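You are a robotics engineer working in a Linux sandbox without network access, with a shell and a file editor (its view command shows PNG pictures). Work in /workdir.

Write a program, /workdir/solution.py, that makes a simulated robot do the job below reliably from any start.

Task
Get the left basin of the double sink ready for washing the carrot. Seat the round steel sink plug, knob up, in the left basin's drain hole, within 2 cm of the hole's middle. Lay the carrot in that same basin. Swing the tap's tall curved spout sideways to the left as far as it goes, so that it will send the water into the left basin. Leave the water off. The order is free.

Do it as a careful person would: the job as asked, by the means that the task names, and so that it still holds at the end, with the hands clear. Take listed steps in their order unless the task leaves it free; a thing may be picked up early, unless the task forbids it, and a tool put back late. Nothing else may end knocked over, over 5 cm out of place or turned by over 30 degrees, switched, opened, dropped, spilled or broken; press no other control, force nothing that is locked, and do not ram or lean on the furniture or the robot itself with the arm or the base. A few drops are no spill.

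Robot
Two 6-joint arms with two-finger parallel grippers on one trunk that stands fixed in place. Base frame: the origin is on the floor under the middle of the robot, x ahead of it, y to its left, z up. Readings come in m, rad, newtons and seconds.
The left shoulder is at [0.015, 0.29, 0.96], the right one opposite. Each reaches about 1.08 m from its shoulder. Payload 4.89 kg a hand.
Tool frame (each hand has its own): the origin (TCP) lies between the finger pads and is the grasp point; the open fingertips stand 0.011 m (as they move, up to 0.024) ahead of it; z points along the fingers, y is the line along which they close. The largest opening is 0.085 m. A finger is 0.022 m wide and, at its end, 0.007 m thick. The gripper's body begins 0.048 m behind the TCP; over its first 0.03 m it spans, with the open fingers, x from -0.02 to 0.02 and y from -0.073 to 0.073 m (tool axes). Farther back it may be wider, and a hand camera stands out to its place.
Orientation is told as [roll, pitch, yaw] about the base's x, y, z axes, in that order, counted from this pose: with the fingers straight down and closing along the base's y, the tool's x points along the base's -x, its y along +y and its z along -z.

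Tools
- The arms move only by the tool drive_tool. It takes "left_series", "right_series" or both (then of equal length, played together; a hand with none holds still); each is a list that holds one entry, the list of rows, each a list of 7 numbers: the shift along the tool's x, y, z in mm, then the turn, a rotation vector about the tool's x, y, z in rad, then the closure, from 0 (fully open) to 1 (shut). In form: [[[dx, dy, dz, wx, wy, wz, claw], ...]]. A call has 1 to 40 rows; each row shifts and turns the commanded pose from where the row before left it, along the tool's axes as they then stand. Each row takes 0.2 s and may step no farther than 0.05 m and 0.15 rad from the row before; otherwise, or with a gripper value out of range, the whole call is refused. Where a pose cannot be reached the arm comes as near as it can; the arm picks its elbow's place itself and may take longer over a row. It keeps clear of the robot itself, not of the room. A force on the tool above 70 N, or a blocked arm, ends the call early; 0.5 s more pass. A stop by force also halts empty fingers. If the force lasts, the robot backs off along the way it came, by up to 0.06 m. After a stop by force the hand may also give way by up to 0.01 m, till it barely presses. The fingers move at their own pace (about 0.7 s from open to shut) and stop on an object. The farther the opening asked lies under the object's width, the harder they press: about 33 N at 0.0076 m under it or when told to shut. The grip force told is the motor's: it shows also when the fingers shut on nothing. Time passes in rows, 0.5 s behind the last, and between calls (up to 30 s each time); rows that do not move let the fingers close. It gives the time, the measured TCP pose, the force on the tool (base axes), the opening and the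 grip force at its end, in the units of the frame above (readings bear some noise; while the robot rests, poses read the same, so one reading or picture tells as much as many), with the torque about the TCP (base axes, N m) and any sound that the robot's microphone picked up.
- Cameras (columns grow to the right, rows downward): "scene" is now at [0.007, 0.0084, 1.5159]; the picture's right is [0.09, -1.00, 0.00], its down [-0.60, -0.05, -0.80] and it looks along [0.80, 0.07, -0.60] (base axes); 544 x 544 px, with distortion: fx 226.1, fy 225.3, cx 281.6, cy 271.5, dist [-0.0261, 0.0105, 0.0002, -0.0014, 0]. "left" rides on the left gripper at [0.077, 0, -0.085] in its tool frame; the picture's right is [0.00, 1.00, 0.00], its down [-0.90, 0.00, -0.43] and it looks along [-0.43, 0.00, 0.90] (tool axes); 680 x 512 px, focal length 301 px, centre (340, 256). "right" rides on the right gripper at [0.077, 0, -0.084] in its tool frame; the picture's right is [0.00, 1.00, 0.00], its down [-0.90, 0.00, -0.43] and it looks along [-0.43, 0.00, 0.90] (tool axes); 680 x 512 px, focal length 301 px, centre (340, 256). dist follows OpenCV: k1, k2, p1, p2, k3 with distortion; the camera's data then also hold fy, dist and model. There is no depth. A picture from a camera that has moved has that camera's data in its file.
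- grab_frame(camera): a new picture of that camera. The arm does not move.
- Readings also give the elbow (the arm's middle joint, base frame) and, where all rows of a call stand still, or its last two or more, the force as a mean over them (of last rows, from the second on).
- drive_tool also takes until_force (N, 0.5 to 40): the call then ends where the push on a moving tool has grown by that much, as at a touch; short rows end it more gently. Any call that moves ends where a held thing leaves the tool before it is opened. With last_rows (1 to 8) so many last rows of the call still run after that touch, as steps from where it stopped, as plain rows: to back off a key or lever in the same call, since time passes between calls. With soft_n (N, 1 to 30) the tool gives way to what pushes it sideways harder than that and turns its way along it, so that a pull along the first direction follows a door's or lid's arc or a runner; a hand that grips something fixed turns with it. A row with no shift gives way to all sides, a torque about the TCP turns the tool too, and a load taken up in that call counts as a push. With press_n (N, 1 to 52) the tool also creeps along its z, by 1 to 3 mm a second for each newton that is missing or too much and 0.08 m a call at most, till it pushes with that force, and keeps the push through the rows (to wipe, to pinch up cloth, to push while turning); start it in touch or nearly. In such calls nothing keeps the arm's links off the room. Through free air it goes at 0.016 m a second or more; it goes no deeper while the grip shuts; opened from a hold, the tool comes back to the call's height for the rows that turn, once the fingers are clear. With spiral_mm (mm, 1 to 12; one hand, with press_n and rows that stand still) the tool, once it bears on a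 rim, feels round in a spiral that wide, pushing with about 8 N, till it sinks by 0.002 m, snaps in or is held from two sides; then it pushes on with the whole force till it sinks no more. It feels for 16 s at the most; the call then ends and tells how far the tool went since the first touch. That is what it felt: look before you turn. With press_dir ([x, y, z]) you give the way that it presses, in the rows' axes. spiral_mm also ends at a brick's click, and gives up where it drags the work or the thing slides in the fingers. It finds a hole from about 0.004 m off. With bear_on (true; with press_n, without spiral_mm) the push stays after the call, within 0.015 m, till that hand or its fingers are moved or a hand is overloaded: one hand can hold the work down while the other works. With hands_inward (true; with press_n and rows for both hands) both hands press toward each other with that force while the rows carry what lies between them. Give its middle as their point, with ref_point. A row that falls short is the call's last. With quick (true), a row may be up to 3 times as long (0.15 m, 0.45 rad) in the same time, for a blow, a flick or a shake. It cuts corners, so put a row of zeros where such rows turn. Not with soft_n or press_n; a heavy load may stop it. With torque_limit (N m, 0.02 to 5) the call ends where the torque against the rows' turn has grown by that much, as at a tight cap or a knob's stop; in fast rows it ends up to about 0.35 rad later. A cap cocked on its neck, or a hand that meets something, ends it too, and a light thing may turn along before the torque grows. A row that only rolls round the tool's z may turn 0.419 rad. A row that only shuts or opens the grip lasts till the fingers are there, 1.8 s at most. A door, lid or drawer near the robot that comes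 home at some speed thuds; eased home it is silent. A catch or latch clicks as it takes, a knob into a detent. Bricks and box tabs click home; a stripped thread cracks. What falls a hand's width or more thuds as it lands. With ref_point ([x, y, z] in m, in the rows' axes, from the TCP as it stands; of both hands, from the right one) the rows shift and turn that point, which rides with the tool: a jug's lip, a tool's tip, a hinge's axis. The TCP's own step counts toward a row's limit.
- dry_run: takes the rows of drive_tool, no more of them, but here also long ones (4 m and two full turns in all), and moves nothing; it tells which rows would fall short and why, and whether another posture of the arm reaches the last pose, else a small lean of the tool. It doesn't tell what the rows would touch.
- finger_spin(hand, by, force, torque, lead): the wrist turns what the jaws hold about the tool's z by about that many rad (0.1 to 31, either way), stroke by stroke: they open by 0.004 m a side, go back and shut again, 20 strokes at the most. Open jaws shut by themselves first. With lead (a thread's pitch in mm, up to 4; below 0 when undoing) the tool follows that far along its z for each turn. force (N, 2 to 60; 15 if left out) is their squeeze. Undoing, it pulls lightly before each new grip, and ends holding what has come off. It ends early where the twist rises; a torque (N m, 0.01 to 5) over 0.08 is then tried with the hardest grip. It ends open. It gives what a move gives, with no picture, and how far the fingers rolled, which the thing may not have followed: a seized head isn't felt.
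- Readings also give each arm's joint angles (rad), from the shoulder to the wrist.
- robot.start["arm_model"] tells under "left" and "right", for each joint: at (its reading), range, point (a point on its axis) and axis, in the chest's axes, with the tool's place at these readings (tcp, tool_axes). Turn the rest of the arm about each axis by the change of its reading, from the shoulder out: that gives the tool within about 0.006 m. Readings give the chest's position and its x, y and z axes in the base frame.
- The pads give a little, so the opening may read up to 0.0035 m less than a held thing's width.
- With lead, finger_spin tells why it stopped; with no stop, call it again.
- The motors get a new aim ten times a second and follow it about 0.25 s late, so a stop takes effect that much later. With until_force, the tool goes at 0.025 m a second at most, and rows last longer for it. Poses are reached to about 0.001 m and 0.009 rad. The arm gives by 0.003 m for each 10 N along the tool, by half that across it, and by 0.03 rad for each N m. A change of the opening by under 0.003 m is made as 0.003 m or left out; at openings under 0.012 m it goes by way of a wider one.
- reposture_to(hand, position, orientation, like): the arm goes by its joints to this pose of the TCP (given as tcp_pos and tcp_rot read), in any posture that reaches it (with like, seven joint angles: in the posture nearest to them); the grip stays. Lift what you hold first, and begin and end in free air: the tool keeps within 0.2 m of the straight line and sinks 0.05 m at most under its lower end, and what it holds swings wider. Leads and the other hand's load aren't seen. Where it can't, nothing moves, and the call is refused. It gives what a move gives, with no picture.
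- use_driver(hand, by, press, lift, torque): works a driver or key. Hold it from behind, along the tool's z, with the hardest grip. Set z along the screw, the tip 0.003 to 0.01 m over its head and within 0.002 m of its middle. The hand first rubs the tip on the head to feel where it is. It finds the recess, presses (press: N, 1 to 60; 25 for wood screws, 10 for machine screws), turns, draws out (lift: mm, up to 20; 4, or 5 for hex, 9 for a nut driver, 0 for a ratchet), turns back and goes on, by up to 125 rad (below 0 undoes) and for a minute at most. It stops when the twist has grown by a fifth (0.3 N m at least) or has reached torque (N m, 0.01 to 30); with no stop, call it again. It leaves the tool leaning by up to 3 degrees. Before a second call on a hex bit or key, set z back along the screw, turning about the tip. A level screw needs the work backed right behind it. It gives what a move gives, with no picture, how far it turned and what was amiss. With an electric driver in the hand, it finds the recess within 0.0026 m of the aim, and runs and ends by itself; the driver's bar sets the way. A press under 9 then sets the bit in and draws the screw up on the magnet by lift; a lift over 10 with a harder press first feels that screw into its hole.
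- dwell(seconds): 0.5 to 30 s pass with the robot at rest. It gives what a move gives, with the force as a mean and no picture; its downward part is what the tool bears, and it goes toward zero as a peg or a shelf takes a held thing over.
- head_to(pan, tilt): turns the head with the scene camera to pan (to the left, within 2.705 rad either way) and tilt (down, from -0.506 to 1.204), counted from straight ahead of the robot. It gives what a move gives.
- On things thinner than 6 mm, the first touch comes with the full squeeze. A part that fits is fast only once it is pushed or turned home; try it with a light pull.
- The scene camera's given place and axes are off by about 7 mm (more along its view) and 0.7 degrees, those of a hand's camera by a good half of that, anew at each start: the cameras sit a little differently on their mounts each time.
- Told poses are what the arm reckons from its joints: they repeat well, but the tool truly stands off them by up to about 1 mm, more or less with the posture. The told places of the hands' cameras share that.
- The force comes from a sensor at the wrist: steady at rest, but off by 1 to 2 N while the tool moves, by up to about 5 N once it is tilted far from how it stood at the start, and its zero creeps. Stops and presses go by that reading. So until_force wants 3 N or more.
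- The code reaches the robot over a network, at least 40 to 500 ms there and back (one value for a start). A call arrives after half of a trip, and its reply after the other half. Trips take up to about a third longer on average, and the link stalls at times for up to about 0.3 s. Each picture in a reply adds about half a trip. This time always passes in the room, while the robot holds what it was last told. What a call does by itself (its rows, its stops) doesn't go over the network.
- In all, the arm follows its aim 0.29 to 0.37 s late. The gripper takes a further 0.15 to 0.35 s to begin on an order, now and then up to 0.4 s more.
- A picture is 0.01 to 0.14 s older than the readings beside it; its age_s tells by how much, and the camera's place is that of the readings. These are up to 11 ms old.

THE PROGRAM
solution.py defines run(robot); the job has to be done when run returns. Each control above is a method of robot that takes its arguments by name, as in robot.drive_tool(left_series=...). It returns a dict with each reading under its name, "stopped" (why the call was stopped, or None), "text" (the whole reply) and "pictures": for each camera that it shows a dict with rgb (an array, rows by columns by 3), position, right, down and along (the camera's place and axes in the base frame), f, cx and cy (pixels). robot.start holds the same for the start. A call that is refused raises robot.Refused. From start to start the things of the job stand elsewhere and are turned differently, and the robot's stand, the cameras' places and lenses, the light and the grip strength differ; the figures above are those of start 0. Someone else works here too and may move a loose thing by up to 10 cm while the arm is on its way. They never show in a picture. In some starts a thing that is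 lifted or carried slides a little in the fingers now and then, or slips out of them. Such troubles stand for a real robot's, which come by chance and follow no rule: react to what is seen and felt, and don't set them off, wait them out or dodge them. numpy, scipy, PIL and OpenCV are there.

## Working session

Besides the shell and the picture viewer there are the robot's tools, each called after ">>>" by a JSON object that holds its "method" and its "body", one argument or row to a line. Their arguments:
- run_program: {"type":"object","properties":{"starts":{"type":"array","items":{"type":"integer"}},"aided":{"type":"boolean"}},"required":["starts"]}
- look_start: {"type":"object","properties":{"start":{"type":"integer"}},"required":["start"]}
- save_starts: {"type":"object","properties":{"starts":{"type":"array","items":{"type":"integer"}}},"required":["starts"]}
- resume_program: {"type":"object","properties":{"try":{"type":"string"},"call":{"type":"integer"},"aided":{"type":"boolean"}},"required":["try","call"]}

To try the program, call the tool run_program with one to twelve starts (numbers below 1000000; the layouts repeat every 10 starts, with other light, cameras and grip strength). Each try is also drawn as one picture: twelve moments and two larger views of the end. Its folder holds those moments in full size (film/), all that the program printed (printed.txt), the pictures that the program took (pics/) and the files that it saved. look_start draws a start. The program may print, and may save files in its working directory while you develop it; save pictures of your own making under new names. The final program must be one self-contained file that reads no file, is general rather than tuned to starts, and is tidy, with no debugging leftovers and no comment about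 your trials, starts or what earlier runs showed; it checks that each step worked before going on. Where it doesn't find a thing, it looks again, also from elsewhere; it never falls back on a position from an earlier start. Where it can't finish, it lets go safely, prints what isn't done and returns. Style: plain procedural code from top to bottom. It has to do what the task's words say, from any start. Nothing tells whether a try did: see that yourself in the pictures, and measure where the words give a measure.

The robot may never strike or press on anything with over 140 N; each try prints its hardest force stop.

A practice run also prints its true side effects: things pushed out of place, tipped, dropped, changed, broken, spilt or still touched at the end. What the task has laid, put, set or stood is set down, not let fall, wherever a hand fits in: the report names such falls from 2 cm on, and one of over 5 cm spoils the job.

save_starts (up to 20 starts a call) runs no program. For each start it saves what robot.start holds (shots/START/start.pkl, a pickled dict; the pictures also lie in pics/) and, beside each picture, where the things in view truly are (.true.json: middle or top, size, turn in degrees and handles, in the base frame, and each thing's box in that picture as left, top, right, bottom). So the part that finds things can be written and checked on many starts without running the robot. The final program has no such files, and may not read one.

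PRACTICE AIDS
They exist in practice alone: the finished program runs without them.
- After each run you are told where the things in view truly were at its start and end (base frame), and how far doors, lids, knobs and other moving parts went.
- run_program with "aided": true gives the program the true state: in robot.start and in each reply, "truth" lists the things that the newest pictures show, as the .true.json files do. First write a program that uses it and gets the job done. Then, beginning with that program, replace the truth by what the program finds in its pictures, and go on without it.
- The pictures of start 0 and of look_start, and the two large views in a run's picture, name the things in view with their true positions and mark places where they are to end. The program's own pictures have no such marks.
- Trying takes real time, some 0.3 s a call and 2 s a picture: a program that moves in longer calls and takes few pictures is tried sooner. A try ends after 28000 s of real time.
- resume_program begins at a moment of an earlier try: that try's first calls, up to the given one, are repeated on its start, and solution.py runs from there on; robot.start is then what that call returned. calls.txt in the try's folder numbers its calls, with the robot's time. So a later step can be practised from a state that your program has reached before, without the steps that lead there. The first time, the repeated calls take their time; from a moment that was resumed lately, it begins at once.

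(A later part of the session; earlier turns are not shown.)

```bash
cd /workdir; for s in 111 112; do echo == $s; cut -c1-170 runs/022_start$s*/calls.txt; done
```

```text
== 111
1 4.9 s drive_tool
2 8.2 s drive_tool
3 8.5 s grab_frame
4 10.7 s drive_tool
5 11.0 s grab_frame
6 14.6 s drive_tool
7 19.8 s drive_tool
8 20.1 s grab_frame
9 25.2 s drive_tool
10 25.5 s grab_frame
11 33.5 s drive_tool
12 33.8 s grab_frame
13 41.9 s drive_tool
14 42.2 s grab_frame
15 44.8 s drive_tool
16 45.1 s grab_frame
17 47.5 s drive_tool
18 50.3 s drive_tool
19 50.6 s grab_frame
20 52.5 s drive_tool
21 54.9 s drive_tool
22 57.1 s drive_tool
23 57.4 s grab_frame
24 60.2 s drive_tool
25 60.5 s grab_frame
26 62.9 s drive_tool
27 65.4 s drive_tool
28 65.7 s grab_frame
29 67.7 s drive_tool
30 69.6 s drive_tool
31 76.7 s drive_tool
32 78.9 s drive_tool
33 81.8 s drive_tool
34 83.3 s drive_tool
35 84.8 s drive_tool
36 87.0 s drive_tool
37 91.2 s drive_tool
38 91.5 s grab_frame
39 96.5 s drive_tool
40 96.8 s grab_frame
41 98.9 s drive_tool
42 99.2 s grab_frame
43 101.1 s drive_tool
44 103.8 s drive_tool
45 104.1 s grab_frame
46 106.0 s drive_tool
47 108.2 s drive_tool
48 114.7 s drive_tool
49 116.8 s drive_tool
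50 120.2 s drive_tool
51 121.8 s drive_tool
52 123.7 s drive_tool
53 127.4 s drive_tool
54 127.7 s grab_frame
55 133.8 s drive_tool
56 137.1 s drive_tool
57 141.0 s drive_tool
58 150.0 s drive_tool
59 157.6 s drive_tool
60 158.9 s drive_tool
61 160.5 s drive_tool
62 162.6 s drive_tool
63 164.8 s drive_tool
64 165.1 s grab_frame
65 167.5 s drive_tool
66 167.8 s grab_frame
67 171.4 s drive_tool
68 176.6 s drive_tool
69 176.9 s grab_frame
70 183.1 s drive_tool
== 112
1 4.7 s drive_tool
2 7.8 s drive_tool
3 7.9 s grab_frame
4 9.8 s drive_tool
5 9.9 s grab_frame
6 13.2 s drive_tool
7 18.3 s drive_tool
8 18.4 s grab_frame
9 23.3 s drive_tool
10 23.4 s grab_frame
11 30.8 s drive_tool
12 30.8 s grab_frame
13 38.4 s drive_tool
14 38.5 s grab_frame
15 40.5 s drive_tool
16 43.1 s drive_tool
17 43.2 s grab_frame
18 45.9 s drive_tool
19 47.9 s drive_tool
20 54.3 s drive_tool
21 56.5 s drive_tool
22 59.8 s drive_tool
23 61.3 s drive_tool
24 63.1 s drive_tool
25 67.2 s drive_tool
26 67.3 s grab_frame
27 73.0 s drive_tool
28 73.0 s grab_frame
29 74.6 s drive_tool
30 77.2 s drive_tool
31 77.3 s grab_frame
32 79.6 s drive_tool
33 81.6 s drive_tool
34 89.8 s drive_tool
35 91.8 s drive_tool
36 95.0 s drive_tool
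37 96.4 s drive_tool
38 98.2 s drive_tool
39 101.7 s drive_tool
40 101.8 s grab_frame
41 107.6 s drive_tool
42 110.8 s drive_tool
43 114.4 s drive_tool
44 123.2 s drive_tool
45 130.4 s drive_tool
46 131.7 s drive_tool
47 133.1 s drive_tool
48 135.1 s drive_tool
49 137.1 s drive_tool
50 137.2 s grab_frame
51 139.1 s drive_tool
52 139.2 s grab_frame
53 142.5 s drive_tool
54 147.6 s drive_tool
55 147.6 s grab_frame
56 153.4 s drive_tool
```

```bash
cd /workdir; for s in 110 113 114 115; do echo == $s; awk '{printf "%s:%s:%s  ", $1,$2,substr($4,1,1)}' runs/022_start$s*/calls.txt; echo; ls runs/022_start$s/pics | grep png | tr '\n' ' '; echo; done; ls runs/022_start111/pics | grep png | tr '\n' ' '; grep -n "^def " solution.py
```

```text
== 110
1:4.7:d  2:7.8:d  3:8.0:g  4:9.9:d  5:10.1:g  6:13.4:d  7:18.5:d  8:18.7:g  9:23.5:d  10:23.7:g  11:31.2:d  12:31.4:g  13:39.5:d  14:39.7:g  15:41.8:d  16:44.5:d  17:44.7:g  18:47.0:d  19:49.0:d  20:56.5:d  21:58.7:d  22:62.0:d  23:63.5:d  24:65.3:d  25:69.5:d  26:69.6:g  27:76.0:d  28:76.2:g  29:79.4:d  30:79.6:g  31:81.1:d  32:83.5:d  33:83.7:g  34:85.5:d  35:87.8:d  36:91.4:d  37:93.5:d  38:96.7:d  39:98.1:d  40:99.9:d  41:100.1:g  42:103.1:d  43:103.2:g  44:104.8:d  45:107.3:d  46:107.5:g  47:109.8:d  48:111.8:d  49:118.8:d  50:120.8:d  51:124.0:d  52:125.4:d  53:127.4:d  54:130.7:d  55:130.9:g  56:136.8:d  57:139.9:d  58:143.7:d  59:152.5:d  60:159.6:d  61:160.8:d  62:162.1:d  63:164.1:d  64:166.3:d  65:166.4:g  66:168.7:d  67:168.8:g  68:172.1:d  69:177.2:d  70:177.4:g  71:183.2:d  
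000_left.png 000_right.png 000_scene.png 004_right.png 006_right.png 011_left.png 014_left.png 017_left.png 020_left.png 023_left.png 036_left.png 039_left.png 041_left.png 045_left.png 056_left.png 058_left.png 062_left.png 073_left.png 086_right.png 088_right.png 092_left.png 
== 113
1:4.9:d  2:8.2:d  3:8.5:g  4:10.7:d  5:11.0:g  6:14.5:d  7:19.7:d  8:20.0:g  9:25.1:d  10:25.4:g  11:33.1:d  12:33.4:g  13:41.0:d  14:41.3:g  15:43.9:d  16:44.2:g  17:46.6:d  18:49.2:d  19:49.5:g  20:50.8:d  21:52.8:d  22:53.1:g  23:56.1:d  24:56.5:g  25:59.0:d  26:61.8:d  27:62.2:g  28:64.1:d  29:66.0:d  30:72.5:d  31:74.9:d  32:78.4:d  33:80.2:d  34:82.3:d  35:86.6:d  36:87.0:g  37:92.2:d  38:92.5:g  39:94.3:d  40:97.1:d  41:97.4:g  42:99.9:d  43:102.2:d  44:109.7:d  45:111.8:d  46:115.2:d  47:116.7:d  48:118.8:d  49:123.3:d  50:123.6:g  51:129.7:d  52:133.0:d  53:136.8:d  54:145.7:d  55:153.1:d  56:154.5:d  57:156.0:d  58:158.3:d  59:160.4:d  60:160.8:g  61:163.0:d  62:163.3:g  63:166.8:d  64:172.0:d  65:172.3:g  66:178.4:d  
000_left.png 000_right.png 000_scene.png 004_right.png 006_right.png 011_left.png 014_left.png 017_left.png 020_left.png 022_left.png 026_left.png 030_left.png 032_left.png 036_left.png 049_left.png 052_left.png 055_left.png 068_left.png 081_right.png 084_right.png 088_left.png 
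== 114
1:4.8:d  2:8.2:d  3:8.2:g  4:10.3:d  5:10.4:g  6:14.2:d  7:20.0:d  8:20.1:g  9:24.5:d  10:24.6:g  11:31.6:d  12:31.7:g  13:38.4:d  14:38.5:g  15:40.7:d  16:40.8:g  17:42.8:d  18:45.3:d  19:45.3:g  20:47.5:d  21:49.4:d  22:55.6:d  23:57.7:d  24:61.0:d  25:62.3:d  26:64.2:d  27:68.1:d  28:68.2:g  29:71.8:d  30:71.9:g  31:74.0:d  32:76.3:d  33:76.4:g  34:78.5:d  35:80.2:d  36:81.4:d  37:83.5:d  38:86.3:d  39:87.6:d  40:89.5:d  41:92.3:d  42:92.4:g  43:97.3:d  44:97.4:g  45:99.1:d  46:99.1:g  47:100.6:d  48:102.9:d  49:102.9:g  50:104.5:d  51:106.2:d  52:113.7:d  53:115.6:d  54:118.7:d  55:120.0:d  56:121.9:d  57:126.2:d  58:126.3:g  59:133.0:d  60:137.5:d  61:141.2:d  62:149.9:d  63:156.9:d  64:158.1:d  65:159.3:d  66:161.3:d  67:163.2:d  68:163.3:g  69:165.2:d  70:165.2:g  71:169.0:d  72:174.9:d  73:175.0:g  74:181.7:d  
000_left.png 000_right.png 000_scene.png 004_right.png 006_right.png 011_left.png 013_left.png 016_left.png 019_left.png 021_left.png 025_left.png 037_left.png 039_left.png 043_left.png 055_left.png 058_left.png 060_left.png 064_left.png 075_left.png 089_right.png 091_right.png 095_left.png 
== 115
1:4.6:d  2:7.6:d  3:7.7:g  4:9.8:d  5:9.9:g  6:13.1:d  7:18.1:d  8:18.2:g  9:23.1:d  10:23.2:g  11:30.7:d  12:30.8:g  13:39.2:d  14:39.3:g  15:41.5:d  16:44.0:d  17:44.1:g  18:45.0:d  19:47.0:d  20:47.1:g  21:49.5:d  22:49.6:g  23:51.6:d  24:53.9:d  25:54.0:g  26:55.6:d  27:57.3:d  28:65.9:d  29:68.0:d  30:70.7:d  31:72.0:d  32:73.3:d  33:75.0:d  34:79.1:d  35:79.2:g  36:84.0:d  37:84.1:g  38:85.9:d  39:86.0:g  40:87.5:d  41:90.0:d  42:90.1:g  43:91.9:d  44:93.8:d  45:101.4:d  46:103.3:d  47:106.3:d  48:107.6:d  49:109.6:d  50:114.1:d  51:114.3:g  52:120.0:d  53:123.1:d  54:126.6:d  55:135.3:d  56:142.6:d  57:143.7:d  58:145.2:d  59:147.1:d  60:149.0:d  61:149.1:g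  62:151.2:d  63:151.3:g  64:154.6:d  65:159.7:d  66:159.8:g  67:165.7:d  
000_left.png 000_right.png 000_scene.png 004_right.png 006_right.png 010_left.png 013_left.png 016_left.png 019_left.png 022_left.png 026_left.png 028_left.png 032_left.png 046_left.png 048_left.png 051_left.png 055_left.png 067_left.png 080_right.png 083_right.png 087_left.png 
000_left.png 000_right.png 000_scene.png 004_right.png 006_right.png 011_left.png 014_left.png 017_left.png 020_left.png 022_left.png 026_left.png 031_left.png 034_left.png 038_left.png 051_left.png 054_left.png 056_left.png 060_left.png 071_left.png 085_right.png 088_right.png 092_left.png 76:def unit(vectors):
80:def turn_z(angle):
84:def heading(angles):
88:def both_ways(*degrees):
93:def tool_axes(yaw, roll=0.0, lean=0.0):
99:def angle_between(axes, others):
104:def combinations(*values):
108:def to_sink(job, points):
112:def from_sink(job, points):
116:def inside_basin(places, which):
123:def bears_things(job, points, level):
132:def spout_line(pivot, angle, count=24):
145:def project(picture, points):
164:def level_grid(middle, half, step):
171:def sample(picture, points):
178:def slopes(colours, blur):
183:def edge_field(picture, points, faintest=0.0045):
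194:def ring_kernel(inner, outer, step):
202:def roundness(field, inner, outer, step):
209:def ring_mean(image, inner, outer, step):
213:def busyness(field, inner, outer, step):
218:def peak(scores, points):
223:def likeliest(things, least_score):
228:def see_sink(pictures):
261:def see_drain(picture, near):
281:def reconcile(views):
297:def plug_scores(picture, points, step):
307:def fit_plug(picture, near):
315:def see_plug(job, picture):
330:def fit_seal(picture, near, yaw):
340:def fit_upturned_plug(pictures, near, level):
350:def see_upturned_plug(job, picture):
367:def orange(colours):
372:def along_sight(eye, point, height):
377:def fit_carrot(eye, patch, level):
390:def see_carrot(job, picture):
406:def still_there(picture, thing):
421:def in_sight(job, eye, point):
430:def spout_scores(job, picture, pivots, angles):
443:def see_spout(job, pictures):
458:def room_gap(job, points):
481:def arm_spheres(job, hand, position, axes):
513:def clearance(job, hand, position, axes, opening, load=None, at_work=False):
533:def squeeze_cost(gap):
538:def between(start, end, shares):
547:def find_path(job, hand, start, goal, opening, load=None):
584:def body_of(thing):
596:def mark_obstacles(job, but=None):
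605:def grip_point(thing):
609:def grasps_of(job, hand, thing):
636:def resting_places(job, kind, spot):
652:def plan_transfer(job, thing, spot=None):
675:def cheapest(plans):
679:def plan_for(job, thing):
693:def plan_stroke(job, carrot):
716:def hand_pose(job, hand):
721:def grip_width(job, hand):
725:def holds(job, hand):
729:def backed_off(pose, distance):
733:def raised(pose, height):
737:def drive(job, hand, poses, step=0.03, pause=True, **options):
757:def set_fingers(job, hand, opening):
762:def travel(job, hand, goal, load=None):
778:def park(job, hand):
782:def reach_empty(job, hand, pose, opening):
794:def snap(job, camera):
805:def look_at(job, target, distance, hands=("left", "right"), yaws=TURNS, leans=(0.0, 0.15, 0.3, 0.5)):
822:def find_sink(job):
834:def find_spout(job):
849:def find_drain(job):
866:def see_thing(job, kind, picture):
874:def find_thing(job, kind, empty_places=()):
892:def hover_over(job, kind):
919:def pick_up(job, plan):
936:def set_down(job, plan, pose):
955:def let_go(job, hand):
964:def hover_over_upturned_plug(job):
975:def draw_out_carrot(job):
995:def move_thing(job, kind):
1015:def lies_right(job, thing):
1024:def check_basin(job):
1037:def fill_basin(job):
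1052:def push_pose(job, angle, out=0.0):
1058:def finger_angle(job):
1063:def swing_spout(job):
1090:def measure_arm(model, chest):
1101:def new_job(robot):
1111:def undone(job):
1118:def ready_basin(job):
1133:def run(robot):
```

View /workdir/runs/022_start111/film.png

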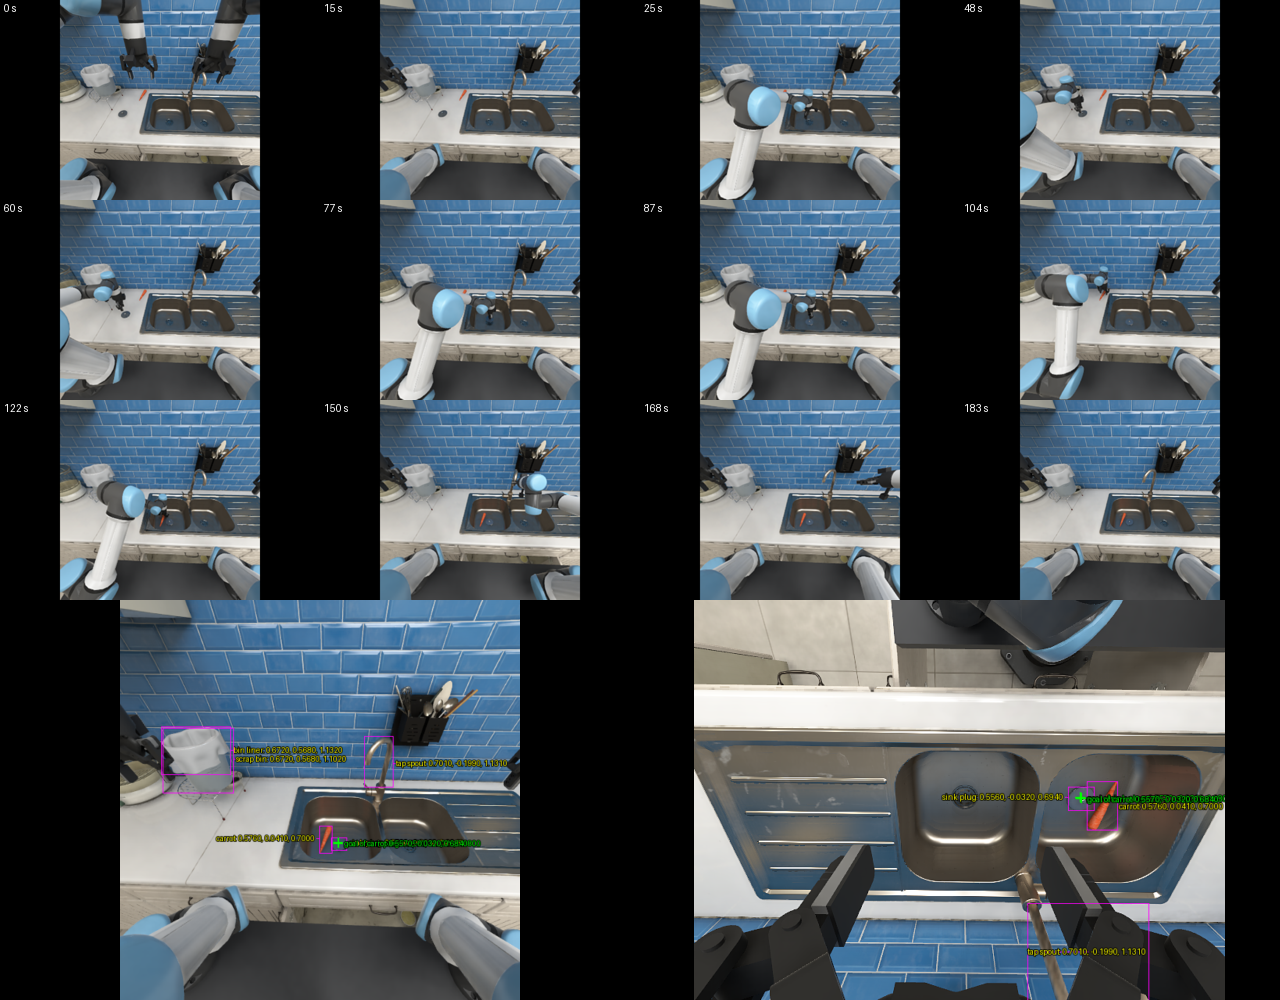

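```bash
cd /workdir; sed -n 888,1050p solution.py; cat > /tmp/sheet.py <<'E'
import sys, json
from PIL import Image, ImageDraw
def sheet(run, names, out):
    W,H=453,341
    im=Image.new('RGB',(W*3,H*((len(names)+2)//3)))
    for i,n in enumerate(names):
        p=Image.open(f'/workdir/runs/022_start{run}/pics/{n}_left.png').convert('RGB').resize((W,H))
        ImageDraw.Draw(p).text((5,5),f'{run} {n}',fill=(255,255,0))
        im.paste(p,((i%3)*W,(i//3)*H))
    im.save(out)
sheet(111,['020','022','026','031','034','038'],'/tmp/s111.png')
sheet(113,['020','022','026','030','032','036'],'/tmp/s113.png')
sheet(114,['037','039','043','055','058','060','064','075','095'],'/tmp/s114.png')
sheet(115,['019','022','026','028','032','046'],'/tmp/s115.png')
E
python3 /tmp/sheet.py
```

```text
# ---------------------------------------------------------------- plug and carrot

def hover_over(job, kind):
    """Bring the open hand over a thing until a close look agrees with the plan; that plan, or None."""
    empty_places = []
    for _ in range(7):
        thing = job["things"][kind] = job["things"][kind] or find_thing(job, kind, empty_places)
        mark_obstacles(job, but=kind)
        plan = thing and plan_for(job, thing)
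        if not plan:
            return None
        mark_obstacles(job)
        job["last place"] = thing["place"]
        hand, (position, axes) = plan["hand"], plan["pose"]
        if not reach_empty(job, hand, backed_off(plan["pose"], HOVER), OPENING[kind]):
            job["failed grasps"].append(plan["pose"])
            continue
        seen = job["things"][kind] = see_thing(job, kind, snap(job, hand))
        if not seen:
            job["failed grasps"].append(plan["pose"])
            empty_places.append(thing["place"])
            continue
        shift = seen["place"] - thing["place"]
        turn = (seen["yaw"] - thing["yaw"] + np.pi) % (2 * np.pi) - np.pi
        if np.linalg.norm(shift) < 0.012 and abs(turn) < 0.12:
            return dict(plan, pose=(position + shift, turn_z(turn) @ axes), thing=seen)
    return None


def pick_up(job, plan):
    """Go down, look again, grip and lift. False, with the hand open and raised, if nothing is held."""
    hand, pose, kind = plan["hand"], plan["pose"], plan["thing"]["kind"]
    drive(job, hand, [backed_off(pose, 0.04)], 0.015)
    drive(job, hand, [pose], 0.005, until_force=6)
    if np.linalg.norm(hand_pose(job, hand)[0] - pose[0]) < 0.012 and still_there(snap(job, hand), plan["thing"]):
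        set_fingers(job, hand, 0.0)
        if GRIP_WIDTHS[kind][0] < grip_width(job, hand) < GRIP_WIDTHS[kind][1]:
            drive(job, hand, [backed_off(pose, LIFT / abs(pose[1][2, 2]))], 0.012)
            if holds(job, hand):
                return True
    job["failed grasps"].append(pose)
    set_fingers(job, hand, OPENING[kind])
    drive(job, hand, [backed_off(pose, HOVER)], 0.015)
    return False


def set_down(job, plan, pose):
    """Carry the thing over a pose, lower it till it bears and let go. False if that didn't work."""
    hand = plan["hand"]
    if not travel(job, hand, raised(pose, LIFT), plan["load"]):
        return False
    drive(job, hand, [raised(pose, 0.03)], 0.005, until_force=5)
    for force in (5, 10):
        drive(job, hand, [raised(pose, -0.025)], 0.003, until_force=force)
        height = hand_pose(job, hand)[0][2] - pose[0][2]
        if height < 0.005 or not holds(job, hand):
            break
    if not holds(job, hand) or not -0.02 < height < 0.03:
        drive(job, hand, [raised(pose, LIFT)], 0.012)
        return False
    set_fingers(job, hand, RELEASE[plan["thing"]["kind"]])
    drive(job, hand, [backed_off(hand_pose(job, hand), HOVER)], 0.015)
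    return True


def let_go(job, hand):
    """Lower whatever the hand still holds till it bears on something, and open the fingers."""
    if holds(job, hand):
        pose = hand_pose(job, hand)
        drive(job, hand, [raised(pose, FLOOR_Z - pose[0][2])], 0.005, until_force=5)
        set_fingers(job, hand, min(grip_width(job, hand) + 0.02, FULL_OPENING))
        drive(job, hand, [pose], 0.015)


def hover_over_upturned_plug(job):
    """Measure a plug that lies upside down and bring the hand over it; a plan to turn it over, or None."""
    thing = find_thing(job, "upturned plug")
    views = [look_at(job, thing["place"], 0.25, yaws=TURNS + yaw) for yaw in (0.0, 1.5, -1.5)] if thing else []
    thing = any(views) and fit_upturned_plug(list(filter(None, views)), thing["place"], thing["level"])
    plan = thing and cheapest(plan_transfer(job, thing, spot) for spot in FREE_SPOTS)
    if plan and reach_empty(job, plan["hand"], backed_off(plan["pose"], HOVER), FULL_OPENING):
        return dict(plan, thing=thing)
    return None


def draw_out_carrot(job):
    """Look closely at a carrot that no grip fits and, if need be, stroke it into the open."""
    picture = look_at(job, job["things"]["carrot"]["place"], 0.3)
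    carrot = job["things"]["carrot"] = see_thing(job, "carrot", picture)
    mark_obstacles(job, but="carrot")
    if not carrot or plan_for(job, carrot):
        return bool(carrot)
    plan = plan_stroke(job, carrot)
    mark_obstacles(job)
    if not plan or not reach_empty(job, plan["hand"], backed_off(plan["pose"], HOVER), 0.0):
        return False
    hand, pose = plan["hand"], plan["pose"]
    drive(job, hand, [pose, raised(pose, -0.03)], 0.004, until_force=4)
    position, axes = hand_pose(job, hand)
    drive(job, hand, [(position + plan["shift"], axes)], 0.004, press_n=4, press_dir=(-UP @ axes).tolist())
    drive(job, hand, [backed_off(hand_pose(job, hand), HOVER)], 0.015)
    job["things"]["carrot"], job["last place"] = None, carrot["place"]
    return True


def move_thing(job, kind):
    """One attempt to bring a thing to its place, or nearer to it. False if it wasn't found or reached."""
    plan = hover_over(job, kind)
    if not plan and kind == "carrot" and job["things"]["carrot"]:
        return draw_out_carrot(job)
    if not plan and kind == "plug" and not job["things"]["plug"]:
        plan = hover_over_upturned_plug(job)
    job["things"][kind] = None
    mark_obstacles(job)
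    if plan and pick_up(job, plan):
        if set_down(job, plan, plan["rest"]):
            job["placed"][kind] = plan["spot"] is None
        elif holds(job, plan["hand"]):
            job["failed grasps"].append(plan["pose"])
            if not set_down(job, plan, plan["pose"]):
                let_go(job, plan["hand"])
        job["last place"] = hand_pose(job, plan["hand"])[0]
    return bool(plan)


def lies_right(job, thing):
    if not thing or thing["level"] != FLOOR_Z:
        return False
    if thing["kind"] == "plug":
        tolerance = 0.005 if job["attempts"]["plug"] < 4 else 0.012
        return np.linalg.norm((thing["place"] - job["drain"])[:2]) < tolerance
    return inside_basin(to_sink(job, body_of(thing)[:, :3]), 0).min() > 0.015


def check_basin(job):
    """Look into the basin and keep only those things as placed that lie right there."""
    placed = [kind for kind in KINDS if job["placed"][kind]]
    seen = {}
    for distance, yaw in ((0.38, 0.0), (0.3, 0.7), (0.3, -0.7)):
        if not all(seen.get(kind) for kind in placed):
            picture = look_at(job, job["drain"], distance, yaws=TURNS + yaw)
            seen = {kind: seen.get(kind) or see_thing(job, kind, picture) for kind in placed}
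    for kind in placed:
        job["things"][kind], job["placed"][kind] = seen[kind], lies_right(job, seen[kind])
    mark_obstacles(job)


def fill_basin(job):
    """Place the plug, then the carrot; a carrot that is in the plug's way goes first."""
    while True:
        waiting = [kind for kind in KINDS if not job["placed"][kind] and job["attempts"][kind] < ATTEMPTS]
        if not waiting:
            return
        carrot = job["things"]["carrot"]
        kind = waiting[-1] if carrot and carrot["level"] == FLOOR_Z else waiting[0]
        job["attempts"][kind] += 1 if move_thing(job, kind) else 4
        if job["placed"][kind]:
            check_basin(job)


# ---------------------------------------------------------------- spout
```

View /tmp/s111.png

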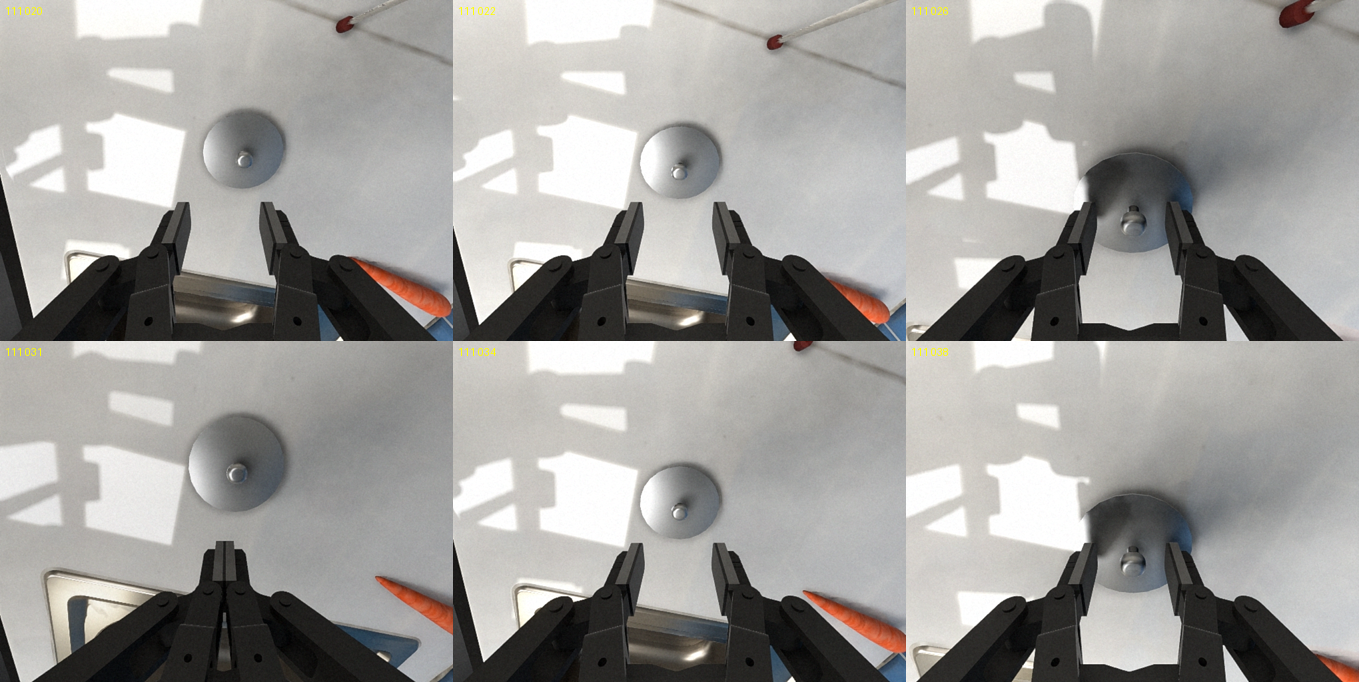

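View /tmp/s113.png

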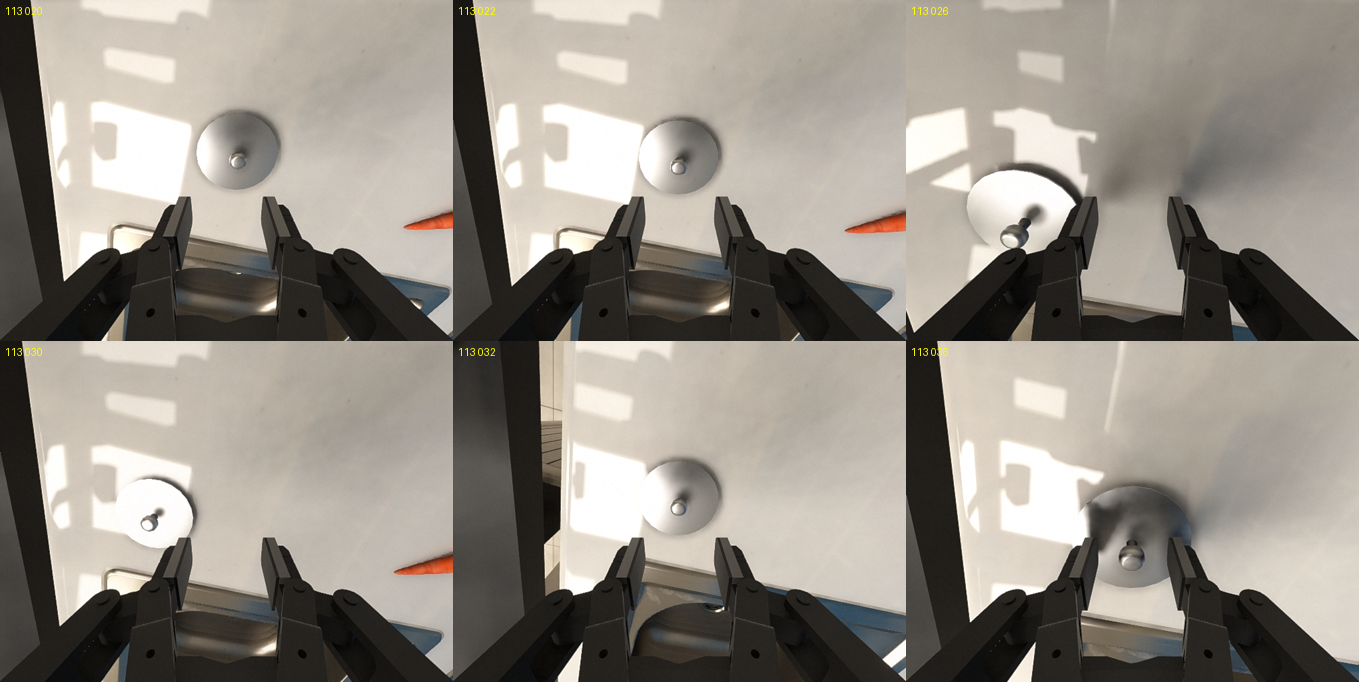

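View /tmp/s114.png

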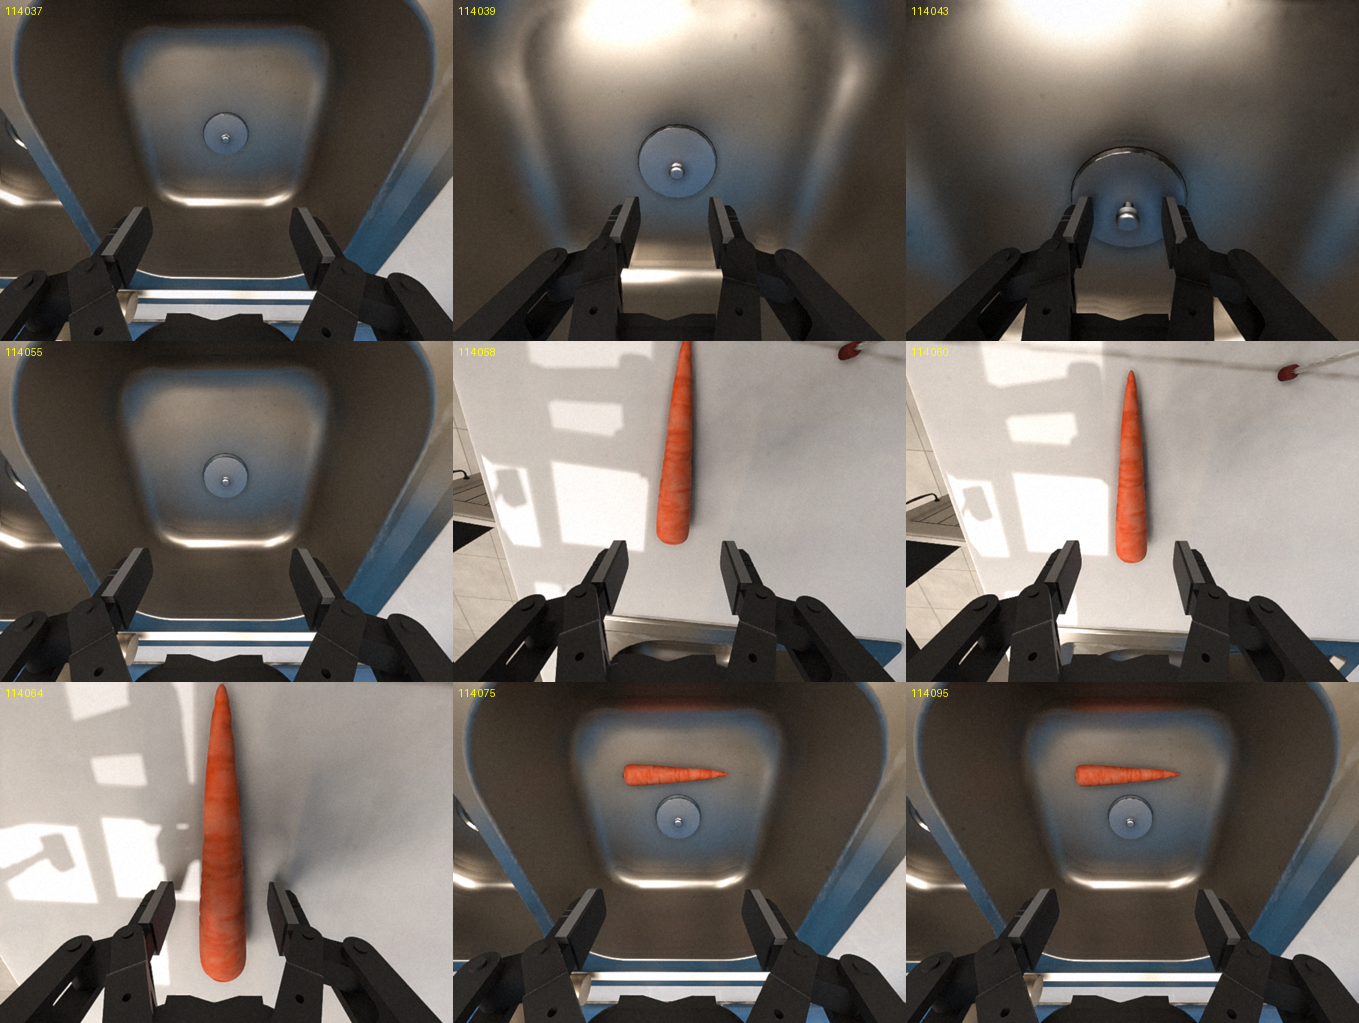

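View /tmp/s115.png

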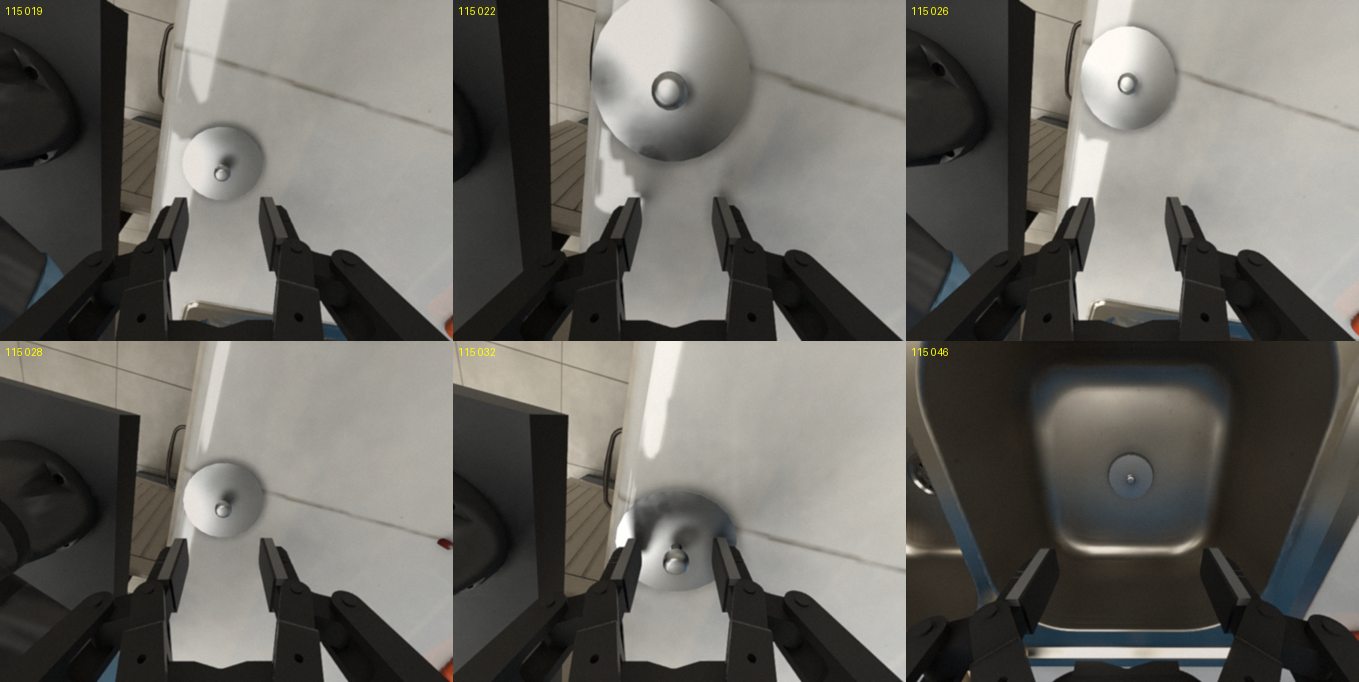

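```bash
cd /workdir; cat >> /tmp/sheet.py <<'E'
sheet(110,['036','039','041','045','056','058','062','073','092'],'/tmp/s110.png')
E
python3 /tmp/sheet.py; sed -n 1,74p solution.py; sed -n 1108,1144p solution.py; grep -nE "open\(|truth|imwrite|pickle|sleep" solution.py; for s in 106 107 108 109 110 111 112 113 114 115; do echo $s $(wc -l < runs/022_start$s/calls.txt) $(cmp solution.py runs/022_start$s/solution.py && echo same) $(cat runs/022_start$s/printed.txt); done
```

```text
"""Seat the plug in the left basin, lay the carrot beside it and swing the spout to the left.

The sink is found by its outline and gives the frame (u toward the wall, v to the left, origin
in the left drain) in which the room is modelled. Every pose and path is checked against that
model for the whole arm. Each thing is looked at again from close by before it is gripped,
is set down by touch, and is looked at once more where it lies. What has been moved or has
slipped is searched for and taken anew; a plug that lies upside down is turned over first,
and a carrot that lies too close to something for a grip is first drawn into the open.
"""
import cv2
import numpy as np
from scipy.optimize import least_squares
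from scipy.sparse.csgraph import shortest_path
from scipy.spatial.transform import Rotation

# Shape of the sink and its surroundings, in the sink's frame (m).
WORKTOP_Z = 0.860
RIM_Z = 0.866
FLOOR_Z = 0.684
DRAIN_Z = 0.681
WORKTOP_FRONT, WALL = -0.312, 0.330
SINK_FRONT, SINK_BACK, SINK_LEFT = -0.231, 0.255, 0.233
BASINS = np.array([[-0.008, 0.0], [-0.008, -0.364]])
BASIN_HALF = np.array([0.181, 0.170])
BASIN_CORNER = 0.08
TAP_SEAT = np.array([0.173, -0.202])
BOXES = np.array([
    [[-0.005, 0.525, 0.86], [0.33, 1.30, 0.995]],    # wire rack and what stands behind it
    [[-0.005, 0.75, 0.86], [0.33, 1.30, 1.25]],      # steamer
    [[-0.05, 0.70, 1.52], [0.33, 1.60, 2.30]],       # wall cupboard
    [[0.22, -0.53, 1.08], [0.33, -0.23, 1.38]],      # utensil holder
    [[0.145, -0.23, 0.86], [0.20, -0.10, 0.99]]])    # tap body with its water lever
DRUMS = np.array([                                   # u, v, radius, foot, top
    [0.115, 0.600, 0.095, 0.98, 1.10],               # scrap bin
    [0.115, 0.600, 0.125, 1.09, 1.225]])             # its liner

# Shape of the things of the job (m).
DRAIN_RING = 0.0356
PLUG_RADIUS = 0.040
PLUG_FACE = 0.008
KNOB_HEIGHT = 0.024
SEAL_RADIUS = 0.032
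UPTURNED_HEIGHT, UPTURNED_SLANT = 0.022, 0.6         # the plug lying on its knob and rim (m, rad)
CARROT_LENGTH = 0.167
CARROT_AXIS = 0.014
CARROT_BALANCE = 0.025
SPOUT_REACH = 0.136
SPOUT_TIP_Z = 1.128
SPOUT_BEND_Z = 1.138

# The robot.
DOWN = np.diag([-1.0, 1.0, -1.0])
UP = np.array([0.0, 0.0, 1.0])
SIDE = {"left": 1.0, "right": -1.0}
FULL_OPENING = 0.085
FINGERTIP = 0.023
HAND_CAMERA = np.array([0.077, 0.0, -0.085])

# How the job is done.
KINDS = ("plug", "carrot")
ATTEMPTS = 12
OPENING = {"plug": 0.045, "carrot": 0.060, "upturned plug": FULL_OPENING}
RELEASE = {"plug": 0.035, "carrot": 0.050, "upturned plug": FULL_OPENING}
GRIP_WIDTHS = {"plug": (0.011, 0.020), "carrot": (0.018, 0.038), "upturned plug": (0.052, 0.078)}
CARROT_BESIDE = 0.078
HOVER, LIFT, STROKE = 0.075, 0.06, 0.06
ROOMY, TIGHT = 0.025, 0.006
TURNS = np.radians([0] + [sign * degrees for degrees in range(15, 180, 15) for sign in (1, -1)] + [180])
FREE_SPOTS = ([-0.05, 0.35], [-0.17, 0.35], [0.08, 0.33])
SEARCH_PLACES = ([-0.15, 0.38, WORKTOP_Z], [0.15, 0.33, WORKTOP_Z], [0.0, 0.0, FLOOR_Z],
                 [-0.2, 0.65, WORKTOP_Z], [-0.2, 0.0, WORKTOP_Z], [0.0, -0.36, FLOOR_Z])


# ---------------------------------------------------------------- geometry
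            "attempts": dict.fromkeys(KINDS, 0), "placed": dict.fromkeys(KINDS, False), "swung": False}


def undone(job):
    steps = {"the plug is not seated in the left drain": job["placed"]["plug"],
             "the carrot is not laid in the left basin": job["placed"]["carrot"],
             "the spout is not swung to its left stop": job["swung"]}
    return [step for step, done in steps.items() if not done]


def ready_basin(job):
    """The steps in their order; the round is repeated while the last look finds something amiss."""
    for kind in KINDS:
        job["things"][kind] = see_thing(job, kind, job["robot"].start["pictures"]["scene"])
    mark_obstacles(job)
    find_spout(job)
    for _ in range(3):
        if job["drain"] is not None or find_drain(job):
            fill_basin(job)
        job["swung"] = swing_spout(job)
        check_basin(job)
        if not undone(job):
            return


def run(robot):
    job = new_job(robot)
    try:
        if find_sink(job):
            ready_basin(job)
    except robot.Refused as refusal:
        print("The robot refused a call:", refusal)
    if job["origin"] is not None:
        for hand in SIDE:
            let_go(job, hand)
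            park(job, hand)
    print("Not done: " + "; ".join(undone(job)) if undone(job) else "Done: the left basin is ready.")
106 57 same Done: the left basin is ready.
107 60 same Done: the left basin is ready.
108 56 same Done: the left basin is ready.
109 59 same Done: the left basin is ready.
110 71 same Done: the left basin is ready.
111 70 same Done: the left basin is ready.
112 56 same Done: the left basin is ready.
113 66 same Done: the left basin is ready.
114 74 same Done: the left basin is ready.
115 67 same Done: the left basin is ready.
```

View /tmp/s110.png

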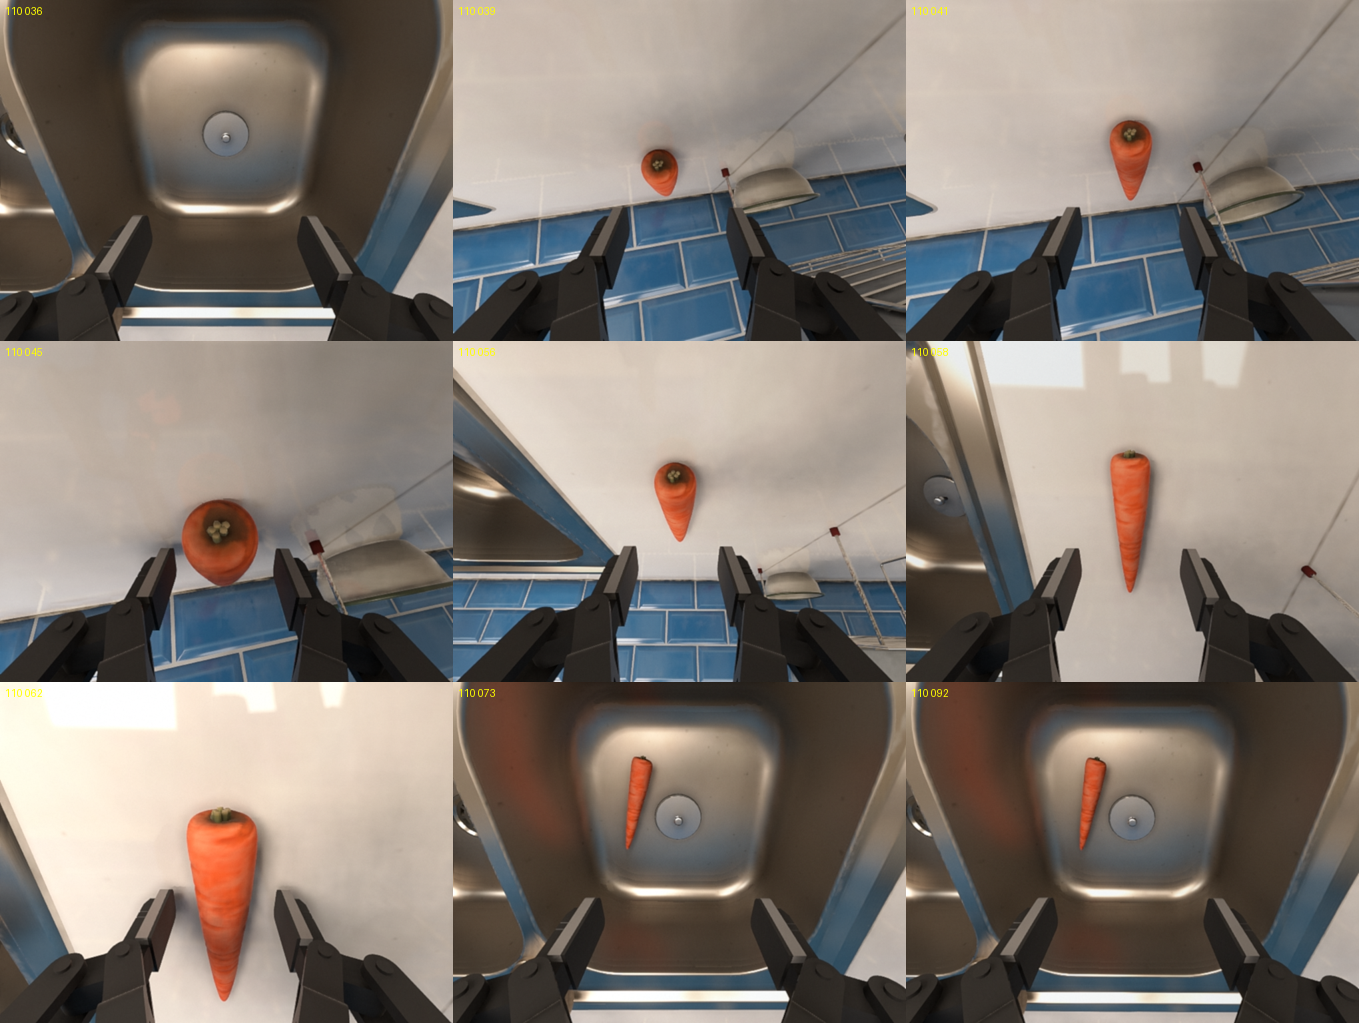

